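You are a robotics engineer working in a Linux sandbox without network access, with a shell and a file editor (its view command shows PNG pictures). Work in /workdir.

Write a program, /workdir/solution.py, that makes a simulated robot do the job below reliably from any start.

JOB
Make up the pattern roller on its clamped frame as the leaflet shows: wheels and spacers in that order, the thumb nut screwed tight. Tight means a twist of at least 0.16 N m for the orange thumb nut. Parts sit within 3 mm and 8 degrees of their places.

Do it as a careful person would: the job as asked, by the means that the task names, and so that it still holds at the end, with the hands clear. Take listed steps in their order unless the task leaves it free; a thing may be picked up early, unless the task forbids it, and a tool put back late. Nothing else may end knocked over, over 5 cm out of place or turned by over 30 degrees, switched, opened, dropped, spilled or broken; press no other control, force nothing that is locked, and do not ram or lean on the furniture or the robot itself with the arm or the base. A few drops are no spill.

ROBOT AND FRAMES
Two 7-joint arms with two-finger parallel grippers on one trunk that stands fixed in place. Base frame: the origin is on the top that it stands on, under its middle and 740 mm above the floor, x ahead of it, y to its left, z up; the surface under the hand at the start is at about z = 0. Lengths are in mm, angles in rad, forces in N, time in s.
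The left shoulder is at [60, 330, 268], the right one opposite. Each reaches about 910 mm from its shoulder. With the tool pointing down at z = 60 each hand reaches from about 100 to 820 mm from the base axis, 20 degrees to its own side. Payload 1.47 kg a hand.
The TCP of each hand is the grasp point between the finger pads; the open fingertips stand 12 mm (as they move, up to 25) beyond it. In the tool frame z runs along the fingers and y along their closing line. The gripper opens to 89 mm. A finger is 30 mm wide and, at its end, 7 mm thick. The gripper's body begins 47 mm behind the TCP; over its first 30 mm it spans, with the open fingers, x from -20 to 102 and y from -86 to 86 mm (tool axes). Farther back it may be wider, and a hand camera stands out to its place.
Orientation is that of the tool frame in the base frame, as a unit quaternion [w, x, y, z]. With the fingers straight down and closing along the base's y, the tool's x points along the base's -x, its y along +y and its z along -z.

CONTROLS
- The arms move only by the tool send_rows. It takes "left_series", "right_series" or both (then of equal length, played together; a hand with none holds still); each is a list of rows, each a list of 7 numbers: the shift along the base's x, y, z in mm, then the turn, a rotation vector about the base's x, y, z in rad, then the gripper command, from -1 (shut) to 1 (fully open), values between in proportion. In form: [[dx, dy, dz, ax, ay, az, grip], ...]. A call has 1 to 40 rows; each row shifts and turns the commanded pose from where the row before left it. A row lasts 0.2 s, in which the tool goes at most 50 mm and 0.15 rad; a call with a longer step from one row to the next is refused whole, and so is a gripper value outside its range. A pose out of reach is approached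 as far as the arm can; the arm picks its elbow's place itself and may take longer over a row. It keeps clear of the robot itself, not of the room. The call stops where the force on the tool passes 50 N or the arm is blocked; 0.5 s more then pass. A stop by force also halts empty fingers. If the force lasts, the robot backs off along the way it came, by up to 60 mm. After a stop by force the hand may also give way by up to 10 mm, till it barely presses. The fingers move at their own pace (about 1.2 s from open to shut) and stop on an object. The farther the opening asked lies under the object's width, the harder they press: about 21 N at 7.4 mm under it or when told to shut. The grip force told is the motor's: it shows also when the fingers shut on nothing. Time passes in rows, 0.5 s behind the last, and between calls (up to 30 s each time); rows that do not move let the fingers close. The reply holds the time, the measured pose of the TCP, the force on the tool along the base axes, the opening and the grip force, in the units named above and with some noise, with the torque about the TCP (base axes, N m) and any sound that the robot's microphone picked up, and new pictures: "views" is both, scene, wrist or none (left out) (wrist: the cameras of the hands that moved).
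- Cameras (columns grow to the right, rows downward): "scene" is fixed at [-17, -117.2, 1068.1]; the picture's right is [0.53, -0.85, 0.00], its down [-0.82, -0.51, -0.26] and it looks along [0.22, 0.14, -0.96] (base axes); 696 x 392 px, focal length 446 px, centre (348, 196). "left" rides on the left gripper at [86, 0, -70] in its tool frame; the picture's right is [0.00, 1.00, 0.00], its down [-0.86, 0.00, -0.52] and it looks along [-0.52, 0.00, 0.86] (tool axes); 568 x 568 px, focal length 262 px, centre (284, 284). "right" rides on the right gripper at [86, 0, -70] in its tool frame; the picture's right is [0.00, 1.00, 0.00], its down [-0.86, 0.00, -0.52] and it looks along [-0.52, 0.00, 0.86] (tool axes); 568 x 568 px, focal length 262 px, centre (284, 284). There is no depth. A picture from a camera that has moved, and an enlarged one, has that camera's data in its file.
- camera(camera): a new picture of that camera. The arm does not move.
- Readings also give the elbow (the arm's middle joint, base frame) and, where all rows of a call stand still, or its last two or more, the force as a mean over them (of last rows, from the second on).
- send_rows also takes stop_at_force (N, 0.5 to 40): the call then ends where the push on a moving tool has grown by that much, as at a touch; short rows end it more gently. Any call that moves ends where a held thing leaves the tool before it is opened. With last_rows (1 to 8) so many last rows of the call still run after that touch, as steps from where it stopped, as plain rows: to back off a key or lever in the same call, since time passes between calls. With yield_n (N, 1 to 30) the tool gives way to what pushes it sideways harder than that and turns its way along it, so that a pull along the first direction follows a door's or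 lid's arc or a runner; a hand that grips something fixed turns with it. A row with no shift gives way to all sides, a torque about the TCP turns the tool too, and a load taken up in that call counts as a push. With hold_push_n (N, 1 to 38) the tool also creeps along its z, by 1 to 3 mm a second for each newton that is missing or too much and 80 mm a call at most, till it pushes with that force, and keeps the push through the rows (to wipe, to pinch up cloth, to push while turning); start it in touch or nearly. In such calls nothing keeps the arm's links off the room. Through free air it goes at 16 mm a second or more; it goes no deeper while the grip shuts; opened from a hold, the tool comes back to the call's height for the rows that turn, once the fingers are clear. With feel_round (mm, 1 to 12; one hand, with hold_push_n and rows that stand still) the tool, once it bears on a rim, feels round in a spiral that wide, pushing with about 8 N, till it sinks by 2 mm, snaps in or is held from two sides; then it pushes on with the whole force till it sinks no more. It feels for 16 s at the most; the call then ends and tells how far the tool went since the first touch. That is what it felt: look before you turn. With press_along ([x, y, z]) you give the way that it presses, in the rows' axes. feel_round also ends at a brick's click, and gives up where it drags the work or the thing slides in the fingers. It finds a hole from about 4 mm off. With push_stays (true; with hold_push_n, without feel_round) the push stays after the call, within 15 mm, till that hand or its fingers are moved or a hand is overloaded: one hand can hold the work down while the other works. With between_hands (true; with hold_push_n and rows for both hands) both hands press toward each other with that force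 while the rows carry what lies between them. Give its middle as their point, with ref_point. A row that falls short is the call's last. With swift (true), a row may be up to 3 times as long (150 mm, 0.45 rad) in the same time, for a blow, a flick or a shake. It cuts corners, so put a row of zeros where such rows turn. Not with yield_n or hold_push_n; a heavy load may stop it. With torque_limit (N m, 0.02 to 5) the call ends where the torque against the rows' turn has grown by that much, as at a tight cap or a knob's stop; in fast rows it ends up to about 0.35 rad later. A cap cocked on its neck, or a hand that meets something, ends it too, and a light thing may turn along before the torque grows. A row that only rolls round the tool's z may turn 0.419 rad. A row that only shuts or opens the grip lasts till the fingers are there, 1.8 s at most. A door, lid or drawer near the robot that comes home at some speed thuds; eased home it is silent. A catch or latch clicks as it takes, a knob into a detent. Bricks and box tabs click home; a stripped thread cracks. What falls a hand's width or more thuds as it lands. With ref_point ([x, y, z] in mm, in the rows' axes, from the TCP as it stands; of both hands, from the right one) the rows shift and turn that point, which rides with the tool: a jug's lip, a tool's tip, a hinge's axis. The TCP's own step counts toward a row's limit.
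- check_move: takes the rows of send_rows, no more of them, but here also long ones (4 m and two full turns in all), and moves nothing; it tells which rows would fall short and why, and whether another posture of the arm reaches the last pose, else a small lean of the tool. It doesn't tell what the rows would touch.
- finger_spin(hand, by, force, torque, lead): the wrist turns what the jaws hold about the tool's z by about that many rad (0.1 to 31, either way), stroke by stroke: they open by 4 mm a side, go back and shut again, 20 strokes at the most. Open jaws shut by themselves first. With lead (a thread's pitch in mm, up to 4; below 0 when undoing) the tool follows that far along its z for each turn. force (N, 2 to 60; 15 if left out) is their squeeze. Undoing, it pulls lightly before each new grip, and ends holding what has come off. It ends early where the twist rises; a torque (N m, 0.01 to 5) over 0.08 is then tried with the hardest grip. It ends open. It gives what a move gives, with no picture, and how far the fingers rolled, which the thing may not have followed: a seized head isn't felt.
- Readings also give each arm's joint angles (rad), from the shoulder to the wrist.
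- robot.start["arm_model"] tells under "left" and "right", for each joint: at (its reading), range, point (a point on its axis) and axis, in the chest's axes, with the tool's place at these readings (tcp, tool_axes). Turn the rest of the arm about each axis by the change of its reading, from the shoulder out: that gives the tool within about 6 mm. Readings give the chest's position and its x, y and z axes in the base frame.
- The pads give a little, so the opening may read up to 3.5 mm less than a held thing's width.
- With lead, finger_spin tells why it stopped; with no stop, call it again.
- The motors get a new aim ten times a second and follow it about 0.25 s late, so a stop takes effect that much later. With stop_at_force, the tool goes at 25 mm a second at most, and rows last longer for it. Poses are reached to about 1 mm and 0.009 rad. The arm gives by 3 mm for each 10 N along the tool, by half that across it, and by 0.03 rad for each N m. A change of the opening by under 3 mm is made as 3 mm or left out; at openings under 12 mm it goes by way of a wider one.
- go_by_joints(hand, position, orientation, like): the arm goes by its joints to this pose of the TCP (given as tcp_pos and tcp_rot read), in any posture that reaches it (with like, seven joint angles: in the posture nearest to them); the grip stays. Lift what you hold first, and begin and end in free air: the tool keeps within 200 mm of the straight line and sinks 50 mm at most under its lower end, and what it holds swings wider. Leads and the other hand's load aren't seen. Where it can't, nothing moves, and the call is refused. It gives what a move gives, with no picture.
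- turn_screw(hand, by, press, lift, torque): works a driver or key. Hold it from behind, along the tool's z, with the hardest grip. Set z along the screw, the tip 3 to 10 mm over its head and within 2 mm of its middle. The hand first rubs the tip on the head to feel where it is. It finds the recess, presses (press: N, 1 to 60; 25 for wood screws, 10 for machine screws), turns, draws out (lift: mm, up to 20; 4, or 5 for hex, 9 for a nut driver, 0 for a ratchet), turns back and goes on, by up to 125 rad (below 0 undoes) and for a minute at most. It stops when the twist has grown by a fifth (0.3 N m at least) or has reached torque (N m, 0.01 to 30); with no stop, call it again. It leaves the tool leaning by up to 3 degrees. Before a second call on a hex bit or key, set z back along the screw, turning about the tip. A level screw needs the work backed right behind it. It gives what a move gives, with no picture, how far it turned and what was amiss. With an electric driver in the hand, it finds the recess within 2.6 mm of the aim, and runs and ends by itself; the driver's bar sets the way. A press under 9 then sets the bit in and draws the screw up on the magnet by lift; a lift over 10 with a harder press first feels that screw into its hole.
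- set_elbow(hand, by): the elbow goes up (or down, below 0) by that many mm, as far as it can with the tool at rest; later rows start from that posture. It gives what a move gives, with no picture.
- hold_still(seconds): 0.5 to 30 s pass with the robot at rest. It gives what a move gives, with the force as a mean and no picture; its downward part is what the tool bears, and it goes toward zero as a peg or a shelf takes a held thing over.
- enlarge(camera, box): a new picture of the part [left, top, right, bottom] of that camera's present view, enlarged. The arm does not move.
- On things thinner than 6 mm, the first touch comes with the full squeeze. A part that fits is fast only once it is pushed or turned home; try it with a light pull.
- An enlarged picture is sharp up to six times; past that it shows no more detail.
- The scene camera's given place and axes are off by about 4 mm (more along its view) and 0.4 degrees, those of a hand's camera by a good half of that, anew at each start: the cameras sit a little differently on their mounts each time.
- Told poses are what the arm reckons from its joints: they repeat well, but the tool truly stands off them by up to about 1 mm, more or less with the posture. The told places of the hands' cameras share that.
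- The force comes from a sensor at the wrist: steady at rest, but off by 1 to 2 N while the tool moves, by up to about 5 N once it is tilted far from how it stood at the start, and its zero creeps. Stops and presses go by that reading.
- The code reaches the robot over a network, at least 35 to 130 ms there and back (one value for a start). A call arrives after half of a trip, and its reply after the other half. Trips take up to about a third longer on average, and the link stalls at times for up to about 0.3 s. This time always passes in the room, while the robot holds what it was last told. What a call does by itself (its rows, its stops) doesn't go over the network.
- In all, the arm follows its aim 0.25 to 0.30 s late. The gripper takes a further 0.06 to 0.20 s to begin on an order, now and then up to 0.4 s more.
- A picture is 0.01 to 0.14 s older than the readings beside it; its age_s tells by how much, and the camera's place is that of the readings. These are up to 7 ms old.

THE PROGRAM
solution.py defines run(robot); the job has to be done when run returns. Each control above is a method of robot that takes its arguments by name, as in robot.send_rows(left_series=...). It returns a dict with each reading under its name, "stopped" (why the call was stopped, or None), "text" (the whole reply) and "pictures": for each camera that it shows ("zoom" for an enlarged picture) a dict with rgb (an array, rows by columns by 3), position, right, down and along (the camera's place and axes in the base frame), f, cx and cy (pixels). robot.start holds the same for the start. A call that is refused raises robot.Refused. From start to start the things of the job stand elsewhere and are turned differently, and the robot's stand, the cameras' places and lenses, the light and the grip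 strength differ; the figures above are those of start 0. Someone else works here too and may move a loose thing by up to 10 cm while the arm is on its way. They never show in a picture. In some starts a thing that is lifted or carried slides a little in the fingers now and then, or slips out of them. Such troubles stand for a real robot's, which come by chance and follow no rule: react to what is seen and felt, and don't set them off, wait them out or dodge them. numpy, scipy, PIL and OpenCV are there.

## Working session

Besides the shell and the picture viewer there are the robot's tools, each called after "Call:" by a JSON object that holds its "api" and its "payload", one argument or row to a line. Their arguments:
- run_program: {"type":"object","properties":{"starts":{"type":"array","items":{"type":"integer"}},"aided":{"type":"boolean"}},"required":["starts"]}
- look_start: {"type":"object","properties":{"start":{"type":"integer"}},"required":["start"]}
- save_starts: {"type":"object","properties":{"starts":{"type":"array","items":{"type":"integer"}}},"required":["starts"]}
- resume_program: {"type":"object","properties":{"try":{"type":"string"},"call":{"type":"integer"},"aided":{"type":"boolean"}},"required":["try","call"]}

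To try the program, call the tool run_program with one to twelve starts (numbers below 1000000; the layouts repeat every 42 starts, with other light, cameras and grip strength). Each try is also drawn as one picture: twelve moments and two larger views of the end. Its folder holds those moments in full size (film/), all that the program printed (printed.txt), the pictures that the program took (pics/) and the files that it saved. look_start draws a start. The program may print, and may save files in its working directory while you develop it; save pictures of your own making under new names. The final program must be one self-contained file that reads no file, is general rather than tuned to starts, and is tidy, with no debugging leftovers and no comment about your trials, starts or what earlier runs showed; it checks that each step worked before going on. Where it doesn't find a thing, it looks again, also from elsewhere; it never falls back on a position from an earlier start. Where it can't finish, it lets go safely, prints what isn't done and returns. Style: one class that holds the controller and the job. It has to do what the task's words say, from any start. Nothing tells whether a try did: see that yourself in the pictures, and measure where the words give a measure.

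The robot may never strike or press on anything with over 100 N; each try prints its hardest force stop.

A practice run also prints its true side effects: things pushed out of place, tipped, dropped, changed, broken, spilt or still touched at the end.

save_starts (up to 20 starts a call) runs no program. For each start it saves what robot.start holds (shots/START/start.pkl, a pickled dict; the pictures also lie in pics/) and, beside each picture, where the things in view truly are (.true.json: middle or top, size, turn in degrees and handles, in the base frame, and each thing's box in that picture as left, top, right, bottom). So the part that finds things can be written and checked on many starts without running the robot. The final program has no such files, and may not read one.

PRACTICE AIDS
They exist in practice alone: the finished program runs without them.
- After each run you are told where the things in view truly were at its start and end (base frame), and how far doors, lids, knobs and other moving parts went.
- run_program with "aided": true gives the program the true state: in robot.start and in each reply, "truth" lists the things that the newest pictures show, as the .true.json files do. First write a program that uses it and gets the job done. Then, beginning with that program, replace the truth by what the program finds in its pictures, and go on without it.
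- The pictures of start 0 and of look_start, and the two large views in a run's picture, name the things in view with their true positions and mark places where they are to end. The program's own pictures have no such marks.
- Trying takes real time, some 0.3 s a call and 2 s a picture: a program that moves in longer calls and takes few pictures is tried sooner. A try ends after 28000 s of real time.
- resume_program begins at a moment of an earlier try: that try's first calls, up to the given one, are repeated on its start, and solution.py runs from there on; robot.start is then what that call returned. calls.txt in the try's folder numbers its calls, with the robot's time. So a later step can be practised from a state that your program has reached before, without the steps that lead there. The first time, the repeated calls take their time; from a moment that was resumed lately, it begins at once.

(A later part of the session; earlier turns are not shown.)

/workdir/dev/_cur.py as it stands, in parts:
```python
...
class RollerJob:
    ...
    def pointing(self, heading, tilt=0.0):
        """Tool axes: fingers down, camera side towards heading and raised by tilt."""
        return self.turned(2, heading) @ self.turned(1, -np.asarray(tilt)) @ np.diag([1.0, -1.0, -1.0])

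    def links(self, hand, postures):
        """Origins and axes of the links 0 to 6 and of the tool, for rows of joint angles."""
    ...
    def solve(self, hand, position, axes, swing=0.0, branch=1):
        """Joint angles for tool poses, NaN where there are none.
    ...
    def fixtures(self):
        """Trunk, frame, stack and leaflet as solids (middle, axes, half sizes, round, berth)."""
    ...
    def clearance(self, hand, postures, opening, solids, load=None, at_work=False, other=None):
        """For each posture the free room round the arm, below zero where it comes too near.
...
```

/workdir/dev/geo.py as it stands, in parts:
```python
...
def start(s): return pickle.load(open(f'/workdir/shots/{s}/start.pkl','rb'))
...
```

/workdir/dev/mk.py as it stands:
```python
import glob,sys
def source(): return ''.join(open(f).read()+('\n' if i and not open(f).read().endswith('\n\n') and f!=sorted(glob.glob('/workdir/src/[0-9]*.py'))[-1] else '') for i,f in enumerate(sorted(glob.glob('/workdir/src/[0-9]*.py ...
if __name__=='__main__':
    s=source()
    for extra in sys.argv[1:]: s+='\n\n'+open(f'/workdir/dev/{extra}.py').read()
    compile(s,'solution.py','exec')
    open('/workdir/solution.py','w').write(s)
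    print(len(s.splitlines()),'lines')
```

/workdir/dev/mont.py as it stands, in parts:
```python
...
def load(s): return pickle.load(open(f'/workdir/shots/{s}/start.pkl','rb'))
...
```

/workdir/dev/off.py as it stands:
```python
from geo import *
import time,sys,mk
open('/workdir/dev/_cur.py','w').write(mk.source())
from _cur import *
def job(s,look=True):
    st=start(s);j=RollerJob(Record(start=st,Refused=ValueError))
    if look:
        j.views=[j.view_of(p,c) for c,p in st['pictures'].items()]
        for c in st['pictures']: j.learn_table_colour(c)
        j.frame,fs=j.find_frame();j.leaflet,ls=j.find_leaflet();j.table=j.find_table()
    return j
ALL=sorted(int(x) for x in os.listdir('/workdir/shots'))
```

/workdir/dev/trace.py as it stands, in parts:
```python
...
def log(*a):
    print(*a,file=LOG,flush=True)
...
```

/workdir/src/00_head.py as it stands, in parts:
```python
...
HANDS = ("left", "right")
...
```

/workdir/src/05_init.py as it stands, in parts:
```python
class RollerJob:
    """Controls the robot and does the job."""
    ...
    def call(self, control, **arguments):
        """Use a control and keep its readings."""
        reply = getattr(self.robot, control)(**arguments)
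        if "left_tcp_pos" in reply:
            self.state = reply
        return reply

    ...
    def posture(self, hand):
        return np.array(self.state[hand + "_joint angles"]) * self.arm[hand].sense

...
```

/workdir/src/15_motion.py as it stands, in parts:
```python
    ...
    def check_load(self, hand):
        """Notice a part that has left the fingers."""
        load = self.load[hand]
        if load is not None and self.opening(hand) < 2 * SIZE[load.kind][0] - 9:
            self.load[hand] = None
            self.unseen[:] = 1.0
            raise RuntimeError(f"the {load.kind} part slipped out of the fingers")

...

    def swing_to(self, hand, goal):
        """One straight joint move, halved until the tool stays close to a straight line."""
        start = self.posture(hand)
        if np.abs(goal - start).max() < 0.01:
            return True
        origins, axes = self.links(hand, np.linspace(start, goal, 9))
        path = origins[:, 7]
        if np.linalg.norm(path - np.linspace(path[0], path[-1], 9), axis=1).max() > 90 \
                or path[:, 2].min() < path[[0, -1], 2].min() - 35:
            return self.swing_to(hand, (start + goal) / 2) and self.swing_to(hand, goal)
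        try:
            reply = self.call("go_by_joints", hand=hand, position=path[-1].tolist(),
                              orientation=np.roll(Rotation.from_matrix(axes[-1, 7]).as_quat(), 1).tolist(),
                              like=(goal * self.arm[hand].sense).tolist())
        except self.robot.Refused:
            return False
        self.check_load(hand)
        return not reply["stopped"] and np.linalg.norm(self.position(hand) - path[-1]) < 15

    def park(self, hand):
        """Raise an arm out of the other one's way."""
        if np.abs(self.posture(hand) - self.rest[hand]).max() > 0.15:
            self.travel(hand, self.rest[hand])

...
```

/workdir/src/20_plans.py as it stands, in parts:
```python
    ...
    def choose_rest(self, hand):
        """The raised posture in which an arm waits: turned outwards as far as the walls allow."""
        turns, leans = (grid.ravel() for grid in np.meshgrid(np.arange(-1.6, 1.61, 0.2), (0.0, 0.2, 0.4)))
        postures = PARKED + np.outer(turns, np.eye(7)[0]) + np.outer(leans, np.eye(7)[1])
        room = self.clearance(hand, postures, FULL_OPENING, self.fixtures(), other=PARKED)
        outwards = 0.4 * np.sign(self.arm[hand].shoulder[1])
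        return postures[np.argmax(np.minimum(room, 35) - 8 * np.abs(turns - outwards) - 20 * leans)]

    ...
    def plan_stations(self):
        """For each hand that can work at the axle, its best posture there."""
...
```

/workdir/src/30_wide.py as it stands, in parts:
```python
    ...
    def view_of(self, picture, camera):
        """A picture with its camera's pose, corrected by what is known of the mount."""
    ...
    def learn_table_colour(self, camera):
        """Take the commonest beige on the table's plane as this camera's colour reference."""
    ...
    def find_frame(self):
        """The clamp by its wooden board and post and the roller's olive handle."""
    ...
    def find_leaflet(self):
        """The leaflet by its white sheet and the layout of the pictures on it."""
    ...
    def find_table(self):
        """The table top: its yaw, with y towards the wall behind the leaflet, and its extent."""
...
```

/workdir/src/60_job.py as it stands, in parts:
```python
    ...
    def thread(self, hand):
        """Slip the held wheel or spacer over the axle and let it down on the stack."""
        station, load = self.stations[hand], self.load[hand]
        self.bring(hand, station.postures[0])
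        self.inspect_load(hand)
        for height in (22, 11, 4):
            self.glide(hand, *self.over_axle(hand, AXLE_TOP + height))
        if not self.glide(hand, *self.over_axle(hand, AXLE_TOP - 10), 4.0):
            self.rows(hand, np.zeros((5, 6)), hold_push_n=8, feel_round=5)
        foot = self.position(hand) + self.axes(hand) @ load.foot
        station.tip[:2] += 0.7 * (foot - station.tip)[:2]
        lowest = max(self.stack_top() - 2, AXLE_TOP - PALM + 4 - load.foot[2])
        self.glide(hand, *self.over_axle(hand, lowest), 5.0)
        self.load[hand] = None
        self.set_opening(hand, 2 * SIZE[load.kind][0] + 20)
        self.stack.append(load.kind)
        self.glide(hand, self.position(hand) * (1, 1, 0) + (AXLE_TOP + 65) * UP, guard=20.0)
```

```bash
cd /workdir; sed -n '70,400p' runs/010_start1/log.txt | cut -c1-330 | grep -v "## route\|enlarge\|camera" | tail -75
```

```text
83 128.3 send_rows r {'stop_at_force': 20.0} [ 0.4   0.   65.01]  -> [288.1 348.8  88.5] F [0.4, 0.0, -0.8] Tz -0.01 w 52.1 27.0 
## pick [] True 0.1s
84 130.3 go_by_joints r {}  0.05 -> [365.2 293.9 260.2] F [0.2, 0.2, -0.7] Tz 0.0 w 52.1 27.6 
85 132.7 go_by_joints r {}  0.0 -> [315.7 222.4 226.9] F [0.1, 0.2, -0.7] Tz -0.01 w 52.1 27.3 
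load [ 0.1  0.  24.9] [{'name': 'red star wheel', 'centre': [315.0, 223.0, 212.0], 'size': [52.0, 52.0, 20.0], 'yaw': -179.0, 'tilt': 1, 'foot_top_z': [202.0, 222.0]}]
87 134.1 send_rows r {'stop_at_force': 8.0} [ -0.13  -0.15 -18.  ]  -> [314.5 221.9 208.9] F [0.0, 0.1, -0.5] Tz 0.0 w 52.1 26.9 
88 135.3 send_rows r {'stop_at_force': 8.0} [  1.07   0.35 -11.  ]  -> [316.4 222.5 197.5] F [-0.1, 0.0, -0.2] Tz 0.0 w 52.1 27.2 
89 136.3 send_rows r {'stop_at_force': 8.0} [-0.83 -0.25 -6.6 ]  -> [315.1 222.3 190.9] F [0.2, -0.2, -0.5] Tz -0.01 w 52.1 27.2 
90 137.6 send_rows r {'stop_at_force': 4.0} [  0.47  -0.05 -14.  ]  -> [315.6 222.5 185.2] F [-0.5, -0.3, -0.4] Tz 0.0 w 52.1 26.5 {'stopped': "stopped in row 3 (right hand): the force on the tool changed by as much as was asked; the commanded pose now lies on the row's line, as far along as the tool got", 'stopped in row 3 (rig
91 144.3 send_rows r {'hold_push_n': 8, 'feel_round': 5} [0. 0. 0.]  -> [315.3 222.3 115.1] F [0.1, 0.6, 0.2] Tz 0.0 w 51.7 26.6 {'stopped': 'stopped in row 5 (right hand): it sank and bears again, or is held from two sides; the commanded pose is now the measured one', 'the right tool went since the first touch': [-0.5, -0.4, -7
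92 145.1 send_rows r {'stop_at_force': 5.0} [0.22 0.25 3.9 ]  -> [315.6 222.7 119.2] F [-0.1, 0.2, -0.7] Tz 0.0 w 51.7 27.2 
93 146.3 send_rows r {} [0. 0. 0.]  -> [315.6 222.8 119.1] F [0.1, 0.0, -0.5] Tz 0.0 w 72.0 0.1 
94 151.3 send_rows r {'stop_at_force': 20.0} [  0.    0.  107.9]  -> [315.7 222.3 226.8] F [0.1, 0.1, -0.4] Tz 0.0 w 72.0 0.0 
## plan_grasp [] left cost 0.3 at [475. 442.   0.] tilt 0.00 lean 0.00 head 0.26 open 50.0 q [ 0.27  0.09 -0.    2.37  0.    0.69  0.  ] 0.1s
## plan_grasp [] left cost 2.6 at [190. 259.   0.] tilt 0.00 lean 0.00 head 1.70 open 50.0 q [-1.69 -0.64  0.82  2.89 -2.51 -0.83  0.  ] 0.9s
96 153.3 send_rows l {} [0. 0. 0.]  -> [307.  433.7 630.1] F [-0.1, 0.1, -0.1] Tz -0.01 w 50.0 0.1 
97 156.2 go_by_joints r {}  0.01 -> [474.7 -65.5 469.8] F [0.1, -0.1, -0.4] Tz 0.01 w 72.0 0.1 
98 158.2 go_by_joints r {}  0.05 -> [ 327.6 -330.5  629.9] F [0.1, 0.2, 0.0] Tz 0.01 w 72.0 0.1 
99 159.9 go_by_joints l {}  0.02 -> [502.1 480.7 385.8] F [-0.3, 0.1, 0.2] Tz 0.0 w 50.0 0.1 
100 161.6 go_by_joints l {}  0.03 -> [474.8 441.7  92.3] F [-0.5, 0.1, -0.1] Tz 0.0 w 50.0 0.1 
truth {'name': 'black spacer', 'centre': [475.0, 442.0, 6.0], 'size': [24.0, 24.0, 12.0], 'yaw': 15.0, 'tilt': 0, 'foot_top_z': [0.0, 12.0]}
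103 163.9 send_rows l {'stop_at_force': 5.0} [  0.2    0.3  -38.78]  -> [474.8 442.1  54.3] F [-0.1, 0.1, 0.1] Tz 0.0 w 50.0 0.2 
104 165.3 send_rows l {'stop_at_force': 5.0} [  0.2   -0.1  -17.03]  -> [474.5 441.7  36.3] F [-0.5, 0.1, 0.3] Tz 0.01 w 50.0 0.0 
105 166.3 send_rows l {'stop_at_force': 5.0} [ 0.5   0.3  -8.78]  -> [475.2 442.6  28.1] F [-0.4, 0.1, 0.3] Tz 0.01 w 50.0 0.1 
106 167.7 send_rows l {} [0. 0. 0.]  -> [475.1 442.7  27.9] F [-0.2, 0.1, 0.3] Tz 0.01 w 23.9 27.8 
107 170.9 send_rows l {'stop_at_force': 20.0} [-0.1  -0.7  64.62]  -> [475.4 441.3  93.5] F [-0.3, 0.2, -0.3] Tz -0.01 w 23.9 27.4 
## pick [] True 0.1s
108 173.9 go_by_joints l {}  0.01 -> [315.5 222.  227. ] F [-0.1, -0.3, -0.1] Tz 0.0 w 23.9 27.4 
load [-0.28  0.   27.9 ] [{'name': 'black spacer', 'centre': [315.0, 222.0, 205.0], 'size': [24.0, 24.0, 12.0], 'yaw': 89.0, 'tilt': 0, 'foot_top_z': [199.0, 211.0]}, {'name': 'black spacer', 'centre': [315.0, 223.0, 57.0], 'size': [24.0, 24.0, 12.0], 'yaw': 15.0, 'tilt': 0, 'foot_top_z': [51.0, 63.0]}, {'name': 'black spacer', 
110 175.3 send_rows l {'stop_at_force': 8.0} [ -1.3   0.7 -15.1]  -> [313.5 223.  211.8] F [-0.1, 0.1, 0.0] Tz 0.01 w 23.9 27.7 
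111 176.5 send_rows l {'stop_at_force': 8.0} [  0.7  -0.3 -10.9]  -> [314.4 222.6 200.5] F [-0.3, -0.2, 0.1] Tz 0.0 w 23.9 28.4 
112 177.5 send_rows l {'stop_at_force': 8.0} [-0.2  0.1 -6.6]  -> [314.1 223.  194.1] F [-0.1, -0.1, 0.2] Tz 0.0 w 23.9 27.8 
113 178.7 send_rows l {'stop_at_force': 4.0} [  0.1  -0.3 -14.2]  -> [314.4 222.7 180.4] F [-0.2, 0.1, -0.1] Tz 0.0 w 23.9 27.7 
114 181.9 send_rows l {'stop_at_force': 5.0} [ -0.06  -0.11 -61.4 ]  -> [314.2 222.9 119.3] F [0.0, 0.1, 0.3] Tz 0.0 w 23.9 28.1 
115 183.1 send_rows l {} [0. 0. 0.]  -> [314.2 222.9 119.2] F [-0.3, 0.0, 0.3] Tz 0.01 w 43.5 0.1 
116 188.1 send_rows l {'stop_at_force': 20.0} [  0.    0.  107.8]  -> [314.4 222.7 227.2] F [-0.4, 0.0, 0.1] Tz -0.01 w 43.5 0.0 
## plan_grasp [] left cost 0.3 at [476. 341.   0.] tilt 0.00 lean 0.00 head 1.96 open 78.0 q [ 0.03  0.05 -0.    2.42  0.    0.67 -1.94] 0.1s
118 189.6 send_rows l {} [0. 0. 0.]  -> [314.4 222.7 227. ] F [-0.3, 0.0, 0.4] Tz -0.01 w 77.5 0.0 
119 191.2 go_by_joints l {}  0.07 -> [476.2 340.8  89.6] F [-0.3, -0.1, 0.1] Tz 0.0 w 77.5 0.0 
truth {'name': 'blue stripe wheel', 'centre': [476.0, 341.0, 10.0], 'size': [52.0, 52.0, 20.0], 'yaw': -102.0, 'tilt': 0, 'foot_top_z': [0.0, 20.0]}
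122 193.5 send_rows l {'stop_at_force': 5.0} [ -0.2    0.2  -38.69]  -> [475.9 341.1  51.1] F [0.1, -0.1, 0.4] Tz -0.01 w 77.5 0.1 
123 194.9 send_rows l {'stop_at_force': 5.0} [  0.1   -0.1  -16.44]  -> [475.5 341.2  35. ] F [-0.2, -0.2, 0.5] Tz 0.0 w 77.5 0.1 
124 196.1 send_rows l {'stop_at_force': 5.0} [  0.5   -0.2  -10.09]  -> [476.4 340.6  25.2] F [-0.3, -0.2, 0.0] Tz 0.0 w 77.5 0.0 
125 198.2 send_rows l {} [0. 0. 0.]  -> [476.7 340.6  25.6] F [-1.1, 0.1, 2.8] Tz -0.01 w 52.1 27.2 
126 201.4 send_rows l {'stop_at_force': 20.0} [-0.7   0.4  64.31]  -> [475.5 340.7  88.6] F [-0.3, -0.1, -0.2] Tz 0.0 w 52.1 27.9 
## pick [] True 0.0s
127 202.7 go_by_joints l {}  0.0 -> [474.8 340.2 217.9] F [-0.3, -0.3, 0.4] Tz -0.01 w 52.1 27.2 
128 204.3 go_by_joints l {}  0.01 -> [314.5 222.1 227.1] F [0.0, -0.1, -0.2] Tz 0.0 w 52.1 27.7 
load [ 0.64  0.   25.6 ] [{'name': 'blue stripe wheel', 'centre': [314.0, 222.0, 211.0], 'size': [52.0, 52.0, 20.0], 'yaw': -124.0, 'tilt': 0, 'foot_top_z': [201.0, 222.0]}]
130 205.7 send_rows l {'stop_at_force': 8.0} [ -0.16  -0.42 -17.5 ]  -> [315.  222.  209.1] F [-0.2, -0.2, 0.1] Tz 0.01 w 52.1 27.3 
131 206.9 send_rows l {'stop_at_force': 8.0} [ -0.66  -0.32 -10.5 ]  -> [314.7 221.8 198.8] F [-0.3, -0.1, 0.1] Tz 0.0 w 52.1 28.1 
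132 207.9 send_rows l {'stop_at_force': 8.0} [-0.36 -0.12 -7.2 ]  -> [314.  221.6 191.5] F [-0.1, -0.2, -0.1] Tz 0.0 w 52.1 27.6 
133 209.1 send_rows l {'stop_at_force': 4.0} [  0.34   0.08 -13.9 ]  -> [314.7 221.7 185.4] F [-0.5, -0.3, -0.1] Tz 0.01 w 52.1 27.1 {'stopped': "stopped in row 3 (left hand): the force on the tool changed by as much as was asked; the commanded pose now lies on the row's line, as far along as the tool got", 'stopped in row 3 (le
134 216.3 send_rows l {'hold_push_n': 8, 'feel_round': 5} [0. 0. 0.]  -> [314.4 222.4 120.4] F [-0.2, -0.1, 0.7] Tz 0.0 w 52.1 26.9 {'stopped': 'stopped in row 5 (left hand): it sank and bears again, or is held from two sides; the commanded pose is now the measured one', 'the left tool went since the first touch': [-0.2, 0.7, -6
135 217.1 send_rows l {'stop_at_force': 5.0} [ 0.01 -0.29 -1.4 ]  -> [314.6 222.3 120.3] F [-0.9, 0.1, 2.7] Tz 0.0 w 52.1 27.9 
136 218.3 send_rows l {} [0. 0. 0.]  -> [314.5 222.2 119.4] F [-0.3, 0.0, 0.3] Tz 0.0 w 71.6 0.0 
137 223.3 send_rows l {'stop_at_force': 20.0} [  0.    0.  107.6]  -> [314.4 221.9 226.8] F [0.0, -0.1, -0.1] Tz -0.01 w 71.6 0.1 
## plan_grasp [] left cost 2.5 at [190. 259.   0.] tilt 0.00 lean 0.00 head -2.62 open 50.0 q [-1.69 -0.64  0.82  2.89 -2.51 -0.83 -1.96] 0.6s
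139 225.1 send_rows l {} [0. 0. 0.]  -> [314.4 221.8 226.6] F [0.0, 0.1, 0.2] Tz -0.01 w 49.6 0.1 
140 227.5 go_by_joints l {}  0.02 -> [464.4 132.1 321.2] F [-0.5, 0.7, 0.1] Tz -0.02 w 49.6 0.0 
141 229.5 go_by_joints l {}  0.08 -> [289.8 358.9 187.7] F [-1.2, -0.1, 0.2] Tz -0.08 w 49.6 0.0 
142 230.7 go_by_joints l {}  0.05 -> [189.7 259.3  92.4] F [-0.2, 0.0, 0.1] Tz 0.0 w 49.6 0.1 
truth {'name': 'black spacer', 'centre': [190.0, 259.0, 6.0], 'size': [24.0, 24.0, 12.0], 'yaw': 5.0, 'tilt': 0, 'foot_top_z': [0.0, 12.0]}
145 233.0 send_rows l {'stop_at_force': 5.0} [  0.3   -0.3  -38.88]  -> [190.1 259.2  53. ] F [-0.4, 0.0, 0.3] Tz 0.0 w 49.6 0.1 
146 234.4 send_rows l {'stop_at_force': 5.0} [ -0.1   -0.2  -15.73]  -> [189.9 259.2  37.5] F [-0.5, -0.1, 0.1] Tz 0.0 w 49.6 0.0 
147 235.4 send_rows l {'stop_at_force': 5.0} [ 0.1  -0.2  -9.98]  -> [190.  259.   27.9] F [-0.3, 0.1, 0.1] Tz 0.0 w 49.6 0.0 
148 237.0 send_rows l {} [0. 0. 0.]  -> [190.  258.8  27.9] F [-0.4, 0.1, 0.5] Tz 0.0 w 23.6 27.6 
149 240.2 send_rows l {'stop_at_force': 20.0} [ 0.    0.2  64.62]  -> [190.1 258.9  92.7] F [-0.4, 0.1, 0.0] Tz -0.01 w 23.6 28.1 
## pick [] True 0.2s
150 242.5 go_by_joints l {}  0.01 -> [224.6 280.5  71.6] F [-0.1, 0.0, 0.3] Tz 0.02 w 23.6 27.8 
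151 244.3 go_by_joints l {}  0.03 -> [364.9 513.5 122. ] F [-0.7, 0.1, 0.0] Tz -0.05 w 23.6 27.6 
152 go_by_joints REFUSED it found no way there; nothing moved
153 go_by_joints REFUSED it found no way there; nothing moved
154 go_by_joints REFUSED it found no way there; nothing moved
155 go_by_joints REFUSED it found no way there; nothing moved
```

```bash
cd /workdir; tail -14 runs/010_start1/log.txt | cut -c1-200; tail -8 runs/010_start1/calls.txt | cut -c1-400; grep -n "^9[01] \|^134 " runs/010_start1/log.txt | cut -c150-700
```

```text
147 235.4 send_rows l {'stop_at_force': 5.0} [ 0.1  -0.2  -9.98]  -> [190.  259.   27.9] F [-0.3, 0.1, 0.1] Tz 0.0 w 49.6 0.0 
148 237.0 send_rows l {} [0. 0. 0.]  -> [190.  258.8  27.9] F [-0.4, 0.1, 0.5] Tz 0.0 w 23.6 27.6 
149 240.2 send_rows l {'stop_at_force': 20.0} [ 0.    0.2  64.62]  -> [190.1 258.9  92.7] F [-0.4, 0.1, 0.0] Tz -0.01 w 23.6 28.1 
## pick [] True 0.2s
## route ['left'] 3 0.6s
150 242.5 go_by_joints l {}  0.01 -> [224.6 280.5  71.6] F [-0.1, 0.0, 0.3] Tz 0.02 w 23.6 27.8 
151 244.3 go_by_joints l {}  0.03 -> [364.9 513.5 122. ] F [-0.7, 0.1, 0.0] Tz -0.05 w 23.6 27.6 
152 go_by_joints REFUSED it found no way there; nothing moved
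## route ['left'] 1 0.0s
153 go_by_joints REFUSED it found no way there; nothing moved
## route ['left'] 1 0.0s
154 go_by_joints REFUSED it found no way there; nothing moved
## route ['left'] 1 0.1s
155 go_by_joints REFUSED it found no way there; nothing moved
144 230.8 s enlarge
145 233.0 s send_rows
146 234.4 s send_rows
147 235.4 s send_rows
148 237.0 s send_rows
149 240.2 s send_rows
150 242.5 s go_by_joints
151 244.3 s go_by_joints
topped in row 3 (right hand): the force on the tool changed by as much as was asked; the commanded pose now lies on the row's line, as far along as the tool got", 'stopped in row 3 (right hand)': "the force on the tool changed by as much as was asked; the commanded pose now lies on the row's line, as far along as the tool got"}
pped in row 5 (right hand): it sank and bears again, or is held from two sides; the commanded pose is now the measured one', 'the right tool went since the first touch': [-0.5, -0.4, -70.1], 'stopped in row 5 (right hand)': 'it sank and bears again, or is held from two sides; the commanded pose is now the measured one'}
stopped in row 5 (left hand): it sank and bears again, or is held from two sides; the commanded pose is now the measured one', 'the left tool went since the first touch': [-0.2, 0.7, -65.2], 'stopped in row 5 (left hand)': 'it sank and bears again, or is held from two sides; the commanded pose is now the measured one'}
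```

View /workdir/runs/010_start1/film.png

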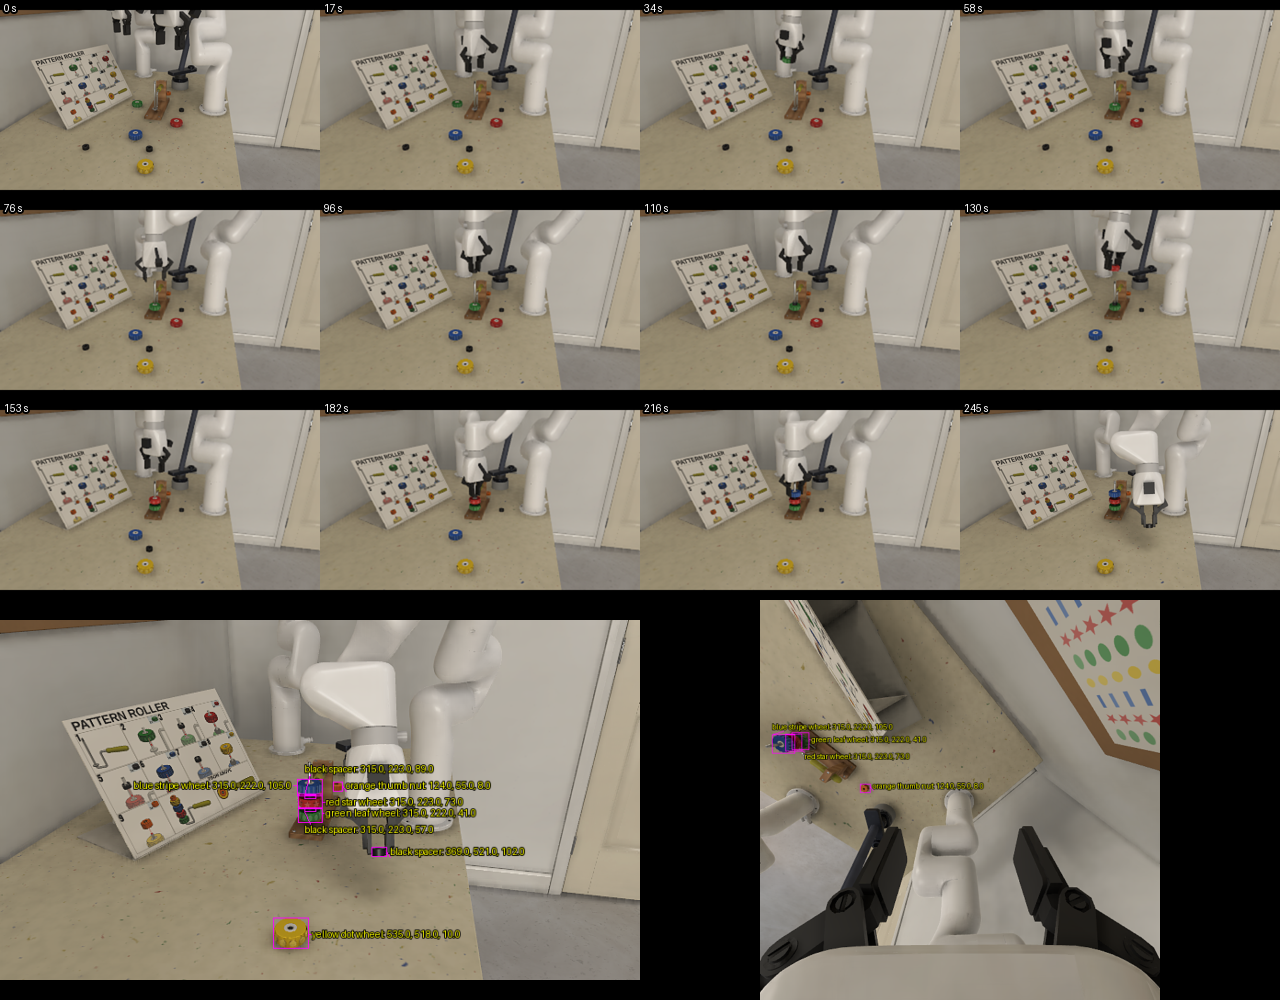

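```bash
cd /workdir; cat > dev/probe1.py <<'E'
def run(robot):
    st0=pickle.load(open('/workdir/shots/1/start.pkl','rb'));now=robot.start
    print([k for k in now if not k.startswith(('left','right'))])
    j=RollerJob(Record(start=st0));j.robot=robot;j.state=now
    j.views=[j.view_of(p,c) for c,p in st0['pictures'].items()]
    for c in st0['pictures']: j.learn_table_colour(c)
    j.frame,fs=j.find_frame();j.leaflet,ls=j.find_leaflet();j.table=j.find_table()
    j.rest={h:j.choose_rest(h) for h in HANDS};j.stations=j.plan_stations()
    h='left';j.grip[h]=-1;q0=j.posture(h);q1=j.stations[h].postures[0];print(q0,q1)
    Q=np.linspace(q0,q1,9);o,a=j.links(h,Q);print(o[:,7].round(),j.clearance(h,Q,24,j.fixtures()))
    def gj(q):
        o,a=j.links(h,q)
        try:
            t=j.state['t'];j.call("go_by_joints", hand=h, position=o[0,7].tolist(),orientation=np.roll(Rotation.from_matrix(a[0,7]).as_quat(), 1).tolist(),like=(q*j.arm[h].sense).tolist())
            print('ok',q,j.posture(h),round(j.state['t']-t,1),j.state['stopped'])
        except robot.Refused as e: print('refused',q,e)
    for q in (Q[4],Q[2],Q[1],Q[3],Q[4],Q[8]): gj(q)
    # does it see the room?  a level sweep past the axle with the fingers at its height
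    A=j.pointing(0.5)
    for p in ([330,400,150.],[315,223,150.],[300,60,150.]): gj(j.solve(h,np.array(p),A))
E
python3 dev/mk.py trace probe1
```

```text
1047 lines
```

Call:
{"api": "resume_program", "payload": {
  "try": "010_start1",
  "call": 151,
  "aided": true
}}

```text
start 1: the program ran to its end; ended at 248 s after 9 calls; force stops 0; side effects: roll spacer2 is still touched; picture: runs/011_start1/film.png
truly, at the start (base frame, mm): green leaf wheel middle [335.0, 91.0, 10.0], turned 156.0 degrees; black spacer middle [475.0, 442.0, 6.0], turned 15.0 degrees; red star wheel middle [289.0, 349.0, 10.0], turned 61.0 degrees; black spacer middle [656.0, 312.0, 6.0], turned -84.0 degrees; blue stripe wheel middle [476.0, 341.0, 10.0], turned -102.0 degrees; black spacer middle [190.0, 259.0, 6.0], turned 5.0 degrees; yellow dot wheel middle [535.0, 518.0, 10.0], turned -166.0 degrees; orange thumb nut middle [124.0, 55.0, 8.0], turned 31.0 degrees; leaflet middle [531.0, -25.0, 133.0], turned -155.0 degrees
truly, at the end (base frame, mm): green leaf wheel middle [315.0, 222.0, 41.0], turned 150.0 degrees; black spacer middle [315.0, 223.0, 89.0], turned 90.0 degrees; red star wheel middle [315.0, 223.0, 73.0], turned -178.0 degrees; black spacer middle [315.0, 223.0, 57.0], turned 15.0 degrees; blue stripe wheel middle [315.0, 222.0, 105.0], turned -124.0 degrees; black spacer middle [468.0, 485.0, 126.0], turned 11.0 degrees; yellow dot wheel middle [535.0, 518.0, 10.0], turned -166.0 degrees; orange thumb nut middle [124.0, 55.0, 8.0], turned 31.0 degrees
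['stopped', 'text', 't', 'chest position', 'chest axes', 'truth', 'pictures', 'arm_model']
[-1.42 -0.34  1.5   2.48 -2.07 -0.77 -1.68] [-0.4  -0.69  0.    2.64  0.    1.2  -1.71]
[[364. 513. 122.]
 [457. 481. 145.]
 [526. 417. 191.]
 [553. 333. 246.]
 [538. 248. 289.]
 [488. 182. 304.]
 [423. 151. 288.]
 [362. 166. 254.]
 [315. 222. 227.]] [41.61 41.61 41.61 41.61 41.61 41.61 41.61 41.61 39.41]
refused [-0.91 -0.51  0.75  2.56 -1.04  0.21 -1.69] it found no way there; nothing moved
ok [-1.16 -0.43  1.13  2.52 -1.55 -0.28 -1.69] [-1.11 -0.38  1.08  2.51 -1.61 -0.23 -1.65] 2.1 None
ok [-1.29 -0.38  1.31  2.5  -1.81 -0.53 -1.68] [-1.26 -0.34  1.3   2.49 -1.85 -0.49 -1.66] 1.1 None
refused [-1.04 -0.47  0.94  2.54 -1.3  -0.03 -1.69] it found no way there; nothing moved
refused [-0.91 -0.51  0.75  2.56 -1.04  0.21 -1.69] it found no way there; nothing moved
refused [-0.4  -0.69  0.    2.64  0.    1.2  -1.71] it found no way there; nothing moved
refused [ 0.25 -0.58  0.    2.8   0.    0.92 -0.25] it found no way there; nothing moved
refused [-0.4  -0.59  0.    2.81  0.    0.93 -0.9 ] it found no way there; nothing moved
refused [-0.84 -0.26  0.    2.55  0.    0.85 -1.34] it found no way there; nothing moved
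```

```bash
cd /workdir/dev; python3 - <<'E'
from off import *
j=job(1)
q0=np.array([-1.42,-0.34,1.5,2.48,-2.07,-0.77,-1.68]);q1=np.array([-0.4,-0.69,0.,2.64,0.,1.2,-1.71])
o,a=j.links('left',np.linspace(q0,q1,9))
print(a[:,7,:,2],np.degrees(np.arccos(-a[:,7,2,2])));print(o[:,4].round(),o[:,5].round())
E
cat ../runs/011_start1/log.txt | cut -c1-200
```

```text
[[ 0.17  0.34 -0.93]
 [ 0.5   0.19 -0.84]
 [ 0.7  -0.05 -0.71]
 [ 0.74 -0.32 -0.59]
 [ 0.64 -0.55 -0.54]
 [ 0.45 -0.66 -0.6 ]
 [ 0.24 -0.61 -0.76]
 [ 0.08 -0.37 -0.92]
 [-0.01  0.   -1.  ]] [22.16 32.35 44.73 54.05 57.29 52.8  40.68 22.39  0.48]
[[ 98. 431. 545.]
 [ 82. 437. 545.]
 [ 64. 441. 544.]
 [ 43. 442. 543.]
 [ 20. 439. 542.]
 [ -4. 432. 540.]
 [-28. 421. 537.]
 [-52. 406. 533.]
 [-75. 386. 527.]] [[379. 380. 342.]
 [371. 365. 359.]
 [360. 351. 379.]
 [346. 337. 400.]
 [329. 323. 421.]
 [309. 308. 440.]
 [288. 291. 456.]
 [266. 272. 467.]
 [245. 251. 473.]]
1 go_by_joints REFUSED it found no way there; nothing moved
2 246.4 go_by_joints l {}  0.06 -> [525.4 416.5 191.7] F [-0.3, -0.1, 0.0] Tz -0.03 w 23.6 27.8 
3 247.5 go_by_joints l {}  0.04 -> [457.6 481.  144.7] F [-0.5, 0.2, 0.1] Tz -0.05 w 23.6 27.8 
4 go_by_joints REFUSED it found no way there; nothing moved
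5 go_by_joints REFUSED it found no way there; nothing moved
6 go_by_joints REFUSED it found no way there; nothing moved
7 go_by_joints REFUSED it found no way there; nothing moved
8 go_by_joints REFUSED it found no way there; nothing moved
9 go_by_joints REFUSED it found no way there; nothing moved
```

```bash
cd /workdir; python3 - <<'E'
s=open('dev/probe1.py').read()
a=s.index('    for q in (Q[4]')
s=s[:a]+'''    for t in (0,0.5,0.7,0.8,0.9,1.0,1.2,0,-0.5,-0.8,0):
        print('tilt',t,end=' ');gj(j.solve(h,np.array([500,330,300.]),j.pointing(0.0,t))) if np.isfinite(j.solve(h,np.array([500,330,300.]),j.pointing(0.0,t))[0]) else print('noik')
    A=j.pointing(0.5)
    for p in ([360,400,150.],[315,223,150.],[270,60,150.]): print(p,end=' ');gj(j.solve(h,np.array(p),A))
'''
open('dev/probe1.py','w').write(s)
E
python3 dev/mk.py trace probe1
```

```text
1047 lines
```

Call:
{"api": "resume_program", "payload": {
  "try": "010_start1",
  "call": 108,
  "aided": true
}}

```text
start 1: the program ran to its end; ended at 196 s after 14 calls; force stops 1, the hardest at 54 N; side effects: none; picture: runs/012_start1/film.png
truly, at the start (base frame, mm): green leaf wheel middle [335.0, 91.0, 10.0], turned 156.0 degrees; black spacer middle [475.0, 442.0, 6.0], turned 15.0 degrees; red star wheel middle [289.0, 349.0, 10.0], turned 61.0 degrees; black spacer middle [656.0, 312.0, 6.0], turned -84.0 degrees; blue stripe wheel middle [476.0, 341.0, 10.0], turned -102.0 degrees; black spacer middle [190.0, 259.0, 6.0], turned 5.0 degrees; yellow dot wheel middle [535.0, 518.0, 10.0], turned -166.0 degrees; orange thumb nut middle [124.0, 55.0, 8.0], turned 31.0 degrees; leaflet middle [531.0, -25.0, 133.0], turned -155.0 degrees
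truly, at the end (base frame, mm): green leaf wheel middle [314.0, 222.0, 41.0], turned 150.0 degrees; black spacer middle [336.0, 230.0, 89.0], turned -1.0 degrees; red star wheel middle [314.0, 223.0, 73.0], turned 180.0 degrees; black spacer middle [315.0, 223.0, 57.0], turned 15.0 degrees; blue stripe wheel middle [476.0, 341.0, 10.0], turned -102.0 degrees; black spacer middle [190.0, 259.0, 6.0], turned 5.0 degrees; yellow dot wheel middle [535.0, 518.0, 10.0], turned -166.0 degrees; orange thumb nut middle [124.0, 55.0, 8.0], turned 31.0 degrees; leaflet middle [531.0, -25.0, 133.0], turned -155.0 degrees
['stopped', 'text', 't', 'chest position', 'chest axes', 'truth', 'pictures', 'arm_model']
[-0.39 -0.69 -0.    2.64 -0.01  1.19 -1.96] [-0.4  -0.69  0.    2.64  0.    1.2  -1.97]
[[315. 222. 227.]
 [315. 222. 227.]
 [315. 222. 227.]
 [315. 222. 227.]
 [315. 222. 227.]
 [315. 222. 227.]
 [315. 222. 227.]
 [315. 222. 227.]
 [315. 222. 227.]] [39.43 39.43 39.43 39.42 39.42 39.42 39.41 39.41 39.41]
tilt 0 ok [-0.   -0.13  0.    1.98  0.    1.3   0.  ] [-0.02 -0.13  0.02  1.98 -0.    1.29  0.  ] 3.6 None
tilt 0.5 ok [-0.   -0.48  0.    2.48  0.    0.64  0.  ] [-0.01 -0.48  0.01  2.48  0.01  0.64 -0.01] 1.5 None
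tilt 0.7 ok [-0.   -0.56  0.    2.66  0.    0.35  0.  ] [-0.01 -0.56  0.01  2.66  0.02  0.35 -0.01] 1.2 None
tilt 0.8 ok [-0.   -0.59  0.    2.74  0.    0.19  0.  ] [-0.01 -0.59  0.01  2.74  0.02  0.18 -0.02] 0.9 None
tilt 0.9 ok [-0.   -0.59  0.    2.81  0.    0.02  0.  ] [-0.01 -0.59  0.01  2.81  0.02  0.02 -0.02] 1.0 None
tilt 1.0 ok [-0.   -0.57  0.    2.88  0.   -0.17  0.  ] [ 0.01 -0.57 -0.    2.88  0.02 -0.17 -0.02] 1.1 None
tilt 1.2 ok [-0.   -0.44  0.01  2.97 -0.   -0.59  0.  ] [ 0.02 -0.44 -0.01  2.97  0.02 -0.59 -0.02] 1.3 None
tilt 0 ok [-0.   -0.13  0.    1.98  0.    1.3   0.  ] [-0.02 -0.13  0.02  1.97 -0.    1.3  -0.  ] 2.9 None
tilt -0.5 ok [0.   0.32 0.   1.41 0.   1.91 0.  ] [-0.01  0.32  0.02  1.41 -0.01  1.91  0.01] 1.5 None
tilt -0.8 ok [0.   0.64 0.   0.99 0.   2.31 0.  ] [-0.01  0.64  0.02  0.99 -0.01  2.31  0.01] 1.2 None
tilt 0 ok [-0.   -0.13  0.    1.98  0.    1.3   0.  ] [-0.02 -0.14  0.02  1.98  0.    1.29 -0.01] 1.9 None
[360, 400, 150.0] ok [ 0.23 -0.46  0.    2.71  0.    0.88 -0.27] [ 0.22 -0.46  0.01  2.72  0.01  0.88 -0.27] 1.6 None
[315, 223, 150.0] ok [-0.4  -0.59  0.    2.81  0.    0.93 -0.9 ] [-0.36 -0.6  -0.03  2.81  0.01  0.92 -0.89] 1.5 None
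[270, 60, 150.0] ok [-0.91 -0.33  0.    2.61  0.    0.86 -1.41] [-0.41 -0.59 -0.02  2.8   0.    0.95 -0.94] 1.0 stopped (left hand): the force on the tool passed its limit at 54 N (the readings are from after the stop); the commanded pose is now the measured one
```

```bash
cd /workdir; python3 - <<'E'
s=open('dev/probe1.py').read()
a=s.index('    for t in (0,0.5')
s=s[:a]+'''    gj(Q[2])
    for f in (0.25,0.5,0.75,1): gj(Q[2]+f*(Q[3]-Q[2]))
    for k in range(7):
        gj(Q[2]); q=Q[2].copy();q[k]=Q[4][k];print('only',k,end=' ');gj(q)
    for d in (-0.5,-0.25,0.5,1.69):
        gj(Q[2]); q=Q[3].copy();q[6]+=d;print('j7',d,end=' ');gj(q)
'''
open('dev/probe1.py','w').write(s)
E
python3 dev/mk.py trace probe1
```

```text
1049 lines
```

Call:
{"api": "resume_program", "payload": {
  "try": "010_start1",
  "call": 151,
  "aided": true
}}

```text
start 1: the program ran to its end; ended at 273 s after 27 calls; force stops 0; side effects: roll spacer2 is still touched; picture: runs/013_start1/film.png
truly, at the start (base frame, mm): green leaf wheel middle [335.0, 91.0, 10.0], turned 156.0 degrees; black spacer middle [475.0, 442.0, 6.0], turned 15.0 degrees; red star wheel middle [289.0, 349.0, 10.0], turned 61.0 degrees; black spacer middle [656.0, 312.0, 6.0], turned -84.0 degrees; blue stripe wheel middle [476.0, 341.0, 10.0], turned -102.0 degrees; black spacer middle [190.0, 259.0, 6.0], turned 5.0 degrees; yellow dot wheel middle [535.0, 518.0, 10.0], turned -166.0 degrees; orange thumb nut middle [124.0, 55.0, 8.0], turned 31.0 degrees; leaflet middle [531.0, -25.0, 133.0], turned -155.0 degrees
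truly, at the end (base frame, mm): green leaf wheel middle [315.0, 222.0, 41.0], turned 150.0 degrees; red star wheel middle [315.0, 223.0, 73.0], turned -178.0 degrees; black spacer middle [315.0, 223.0, 57.0], turned 15.0 degrees; blue stripe wheel middle [315.0, 222.0, 105.0], turned -124.0 degrees; black spacer middle [542.0, 416.0, 176.0], turned -9.0 degrees; yellow dot wheel middle [535.0, 518.0, 10.0], turned -166.0 degrees; orange thumb nut middle [124.0, 55.0, 8.0], turned 31.0 degrees; leaflet middle [531.0, -25.0, 133.0], turned -155.0 degrees
2 -1.47 -0.15 -1.65] 0.8 None
ok [-1.07 -0.46  0.99  2.53 -1.36 -0.1  -1.69] [-1.05 -0.44  0.97  2.52 -1.42 -0.08 -1.64] 0.9 None
ok [-1.04 -0.47  0.94  2.54 -1.3  -0.03 -1.69] [-1.   -0.45  0.91  2.53 -1.35 -0.01 -1.66] 0.8 None
ok [-1.16 -0.43  1.13  2.52 -1.55 -0.28 -1.69] [-1.1  -0.38  1.08  2.52 -1.56 -0.23 -1.7 ] 1.1 None
only 0 ok [-0.91 -0.43  1.13  2.52 -1.55 -0.28 -1.69] [-0.9  -0.42  1.12  2.52 -1.55 -0.28 -1.68] 1.0 None
ok [-1.16 -0.43  1.13  2.52 -1.55 -0.28 -1.69] [-1.1  -0.38  1.07  2.52 -1.56 -0.24 -1.71] 1.0 None
only 1 ok [-1.16 -0.51  1.13  2.52 -1.55 -0.28 -1.69] [-1.11 -0.46  1.09  2.51 -1.58 -0.23 -1.68] 0.9 None
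ok [-1.16 -0.43  1.13  2.52 -1.55 -0.28 -1.69] [-1.1  -0.38  1.08  2.52 -1.56 -0.24 -1.71] 0.9 None
only 2 ok [-1.16 -0.43  0.75  2.52 -1.55 -0.28 -1.69] [-1.13 -0.41  0.72  2.51 -1.59 -0.27 -1.66] 1.1 None
ok [-1.16 -0.43  1.13  2.52 -1.55 -0.28 -1.69] [-1.1  -0.39  1.08  2.53 -1.52 -0.25 -1.74] 1.2 None
only 3 ok [-1.16 -0.43  1.13  2.56 -1.55 -0.28 -1.69] [-1.09 -0.38  1.07  2.56 -1.56 -0.23 -1.7 ] 0.9 None
ok [-1.16 -0.43  1.13  2.52 -1.55 -0.28 -1.69] [-1.1  -0.38  1.08  2.51 -1.6  -0.23 -1.67] 0.8 None
only 4 ok [-1.16 -0.43  1.13  2.52 -1.04 -0.28 -1.69] [-1.19 -0.45  1.14  2.51 -1.05 -0.3  -1.66] 1.4 None
ok [-1.16 -0.43  1.13  2.52 -1.55 -0.28 -1.69] [-1.09 -0.38  1.07  2.53 -1.52 -0.23 -1.75] 1.3 None
only 5 ok [-1.16 -0.43  1.13  2.52 -1.55  0.21 -1.69] [-1.11 -0.39  1.09  2.52 -1.59  0.26 -1.67] 1.4 None
ok [-1.16 -0.43  1.13  2.52 -1.55 -0.28 -1.69] [-1.11 -0.38  1.08  2.51 -1.59 -0.24 -1.68] 1.3 None
only 6 ok [-1.16 -0.43  1.13  2.52 -1.55 -0.28 -1.69] [-1.11 -0.38  1.08  2.51 -1.59 -0.24 -1.68] 0.8 None
ok [-1.16 -0.43  1.13  2.52 -1.55 -0.28 -1.69] [-1.11 -0.38  1.08  2.51 -1.59 -0.24 -1.68] 0.8 None
j7 -0.5 ok [-1.04 -0.47  0.94  2.54 -1.3  -0.03 -2.19] [-1.01 -0.45  0.92  2.52 -1.35 -0.01 -2.15] 1.4 None
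ok [-1.16 -0.43  1.13  2.52 -1.55 -0.28 -1.69] [-1.1  -0.38  1.07  2.52 -1.56 -0.24 -1.7 ] 1.3 None
j7 -0.25 ok [-1.04 -0.47  0.94  2.54 -1.3  -0.03 -1.94] [-1.01 -0.45  0.91  2.52 -1.35 -0.02 -1.91] 1.1 None
ok [-1.16 -0.43  1.13  2.52 -1.55 -0.28 -1.69] [-1.1  -0.38  1.07  2.53 -1.53 -0.24 -1.73] 1.0 None
j7 0.5 ok [-1.04 -0.47  0.94  2.54 -1.3  -0.03 -1.19] [-1.02 -0.46  0.92  2.53 -1.33 -0.02 -1.16] 1.4 None
ok [-1.16 -0.43  1.13  2.52 -1.55 -0.28 -1.69] [-1.1  -0.38  1.08  2.52 -1.57 -0.23 -1.7 ] 1.4 None
j7 1.69 refused [-1.04 -0.47  0.94  2.54 -1.3  -0.03  0.  ] it found no way there; nothing moved
```

```bash
cd /workdir; python3 - <<'E'
p='src/15_motion.py';s=open(p).read()
a=s.index('    def swing_to');b=s.index('    def park')
s=s[:a]+'''    def swing_to(self, hand, goal):
        """A straight joint move, made in short hops so that the arm keeps to it."""
        start = self.posture(hand)
        length = np.abs((goal - start) * (1, 1, 1, 1, 1, 1, 0.4)).max()
        if length < 0.01:
            return True
        origins, axes = self.links(hand, goal)
        if length < 0.75:
            try:
                reply = self.call("go_by_joints", hand=hand, position=origins[0, 7].tolist(),
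                                  orientation=np.roll(Rotation.from_matrix(axes[0, 7]).as_quat(), 1).tolist(),
                                  like=(goal * self.arm[hand].sense).tolist())
                self.check_load(hand)
                return not reply["stopped"] and np.abs(self.posture(hand) - goal).max() < 0.3
            except self.robot.Refused:
                if length < 0.15:
                    return False
        return self.swing_to(hand, (start + goal) / 2) and self.swing_to(hand, goal)

'''+s[b:]
open(p,'w').write(s)
p='src/60_job.py';s=open(p).read()
s=s.replace("AXLE_TOP - 10), 4.0):","AXLE_TOP - 10), 9.0):")
open(p,'w').write(s)
E
cat >> dev/trace.py <<'E'
def checkpoint(name):
    f=getattr(RollerJob,name)
    def g(self,*a,**k):
        d={x:y for x,y in self.__dict__.items() if x not in('robot','state')}
        d['views']=[Record(**{**v.__dict__,'masks':None,'level':None}) for v in d['views']]
        pickle.dump(d,open(f'state_{getattr(self,"ncall",0)}.pkl','wb'));log('== checkpoint',getattr(self,'ncall',0),name,a)
        return f(self,*a,**k)
    setattr(RollerJob,name,g)
checkpoint('fetch')
def restore(robot,path):
    j=RollerJob.__new__(RollerJob);j.__dict__.update(pickle.load(open(path,'rb')));j.robot=robot;j.state=robot.start
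    return j
E
python3 dev/mk.py trace aid1
```

```text
1071 lines
```

Call:
{"api": "run_program", "payload": {
  "starts": [1],
  "aided": true
}}

```text
start 1: the program ran to its end; ended at 339 s after 227 calls; force stops 0; side effects: roll knob is still touched; picture: runs/014_start1/film.png
truly, at the start (base frame, mm): green leaf wheel middle [335.0, 91.0, 10.0], turned 156.0 degrees; black spacer middle [475.0, 442.0, 6.0], turned 15.0 degrees; red star wheel middle [289.0, 349.0, 10.0], turned 61.0 degrees; black spacer middle [656.0, 312.0, 6.0], turned -84.0 degrees; blue stripe wheel middle [476.0, 341.0, 10.0], turned -102.0 degrees; black spacer middle [190.0, 259.0, 6.0], turned 5.0 degrees; yellow dot wheel middle [535.0, 518.0, 10.0], turned -166.0 degrees; orange thumb nut middle [124.0, 55.0, 8.0], turned 31.0 degrees; leaflet middle [531.0, -25.0, 133.0], turned -155.0 degrees
truly, at the end (base frame, mm): green leaf wheel middle [315.0, 223.0, 41.0], turned 156.0 degrees; black spacer middle [315.0, 222.0, 89.0], turned 89.0 degrees; red star wheel middle [315.0, 223.0, 73.0], turned -170.0 degrees; black spacer middle [315.0, 223.0, 57.0], turned 12.0 degrees; blue stripe wheel middle [315.0, 223.0, 105.0], turned -123.0 degrees; black spacer middle [315.0, 222.0, 121.0], turned -115.0 degrees; yellow dot wheel middle [314.0, 223.0, 137.0], turned 149.0 degrees; orange thumb nut middle [315.0, 223.0, 168.0], turned 151.0 degrees; leaflet middle [531.0, -25.0, 133.0], turned -155.0 degrees
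```

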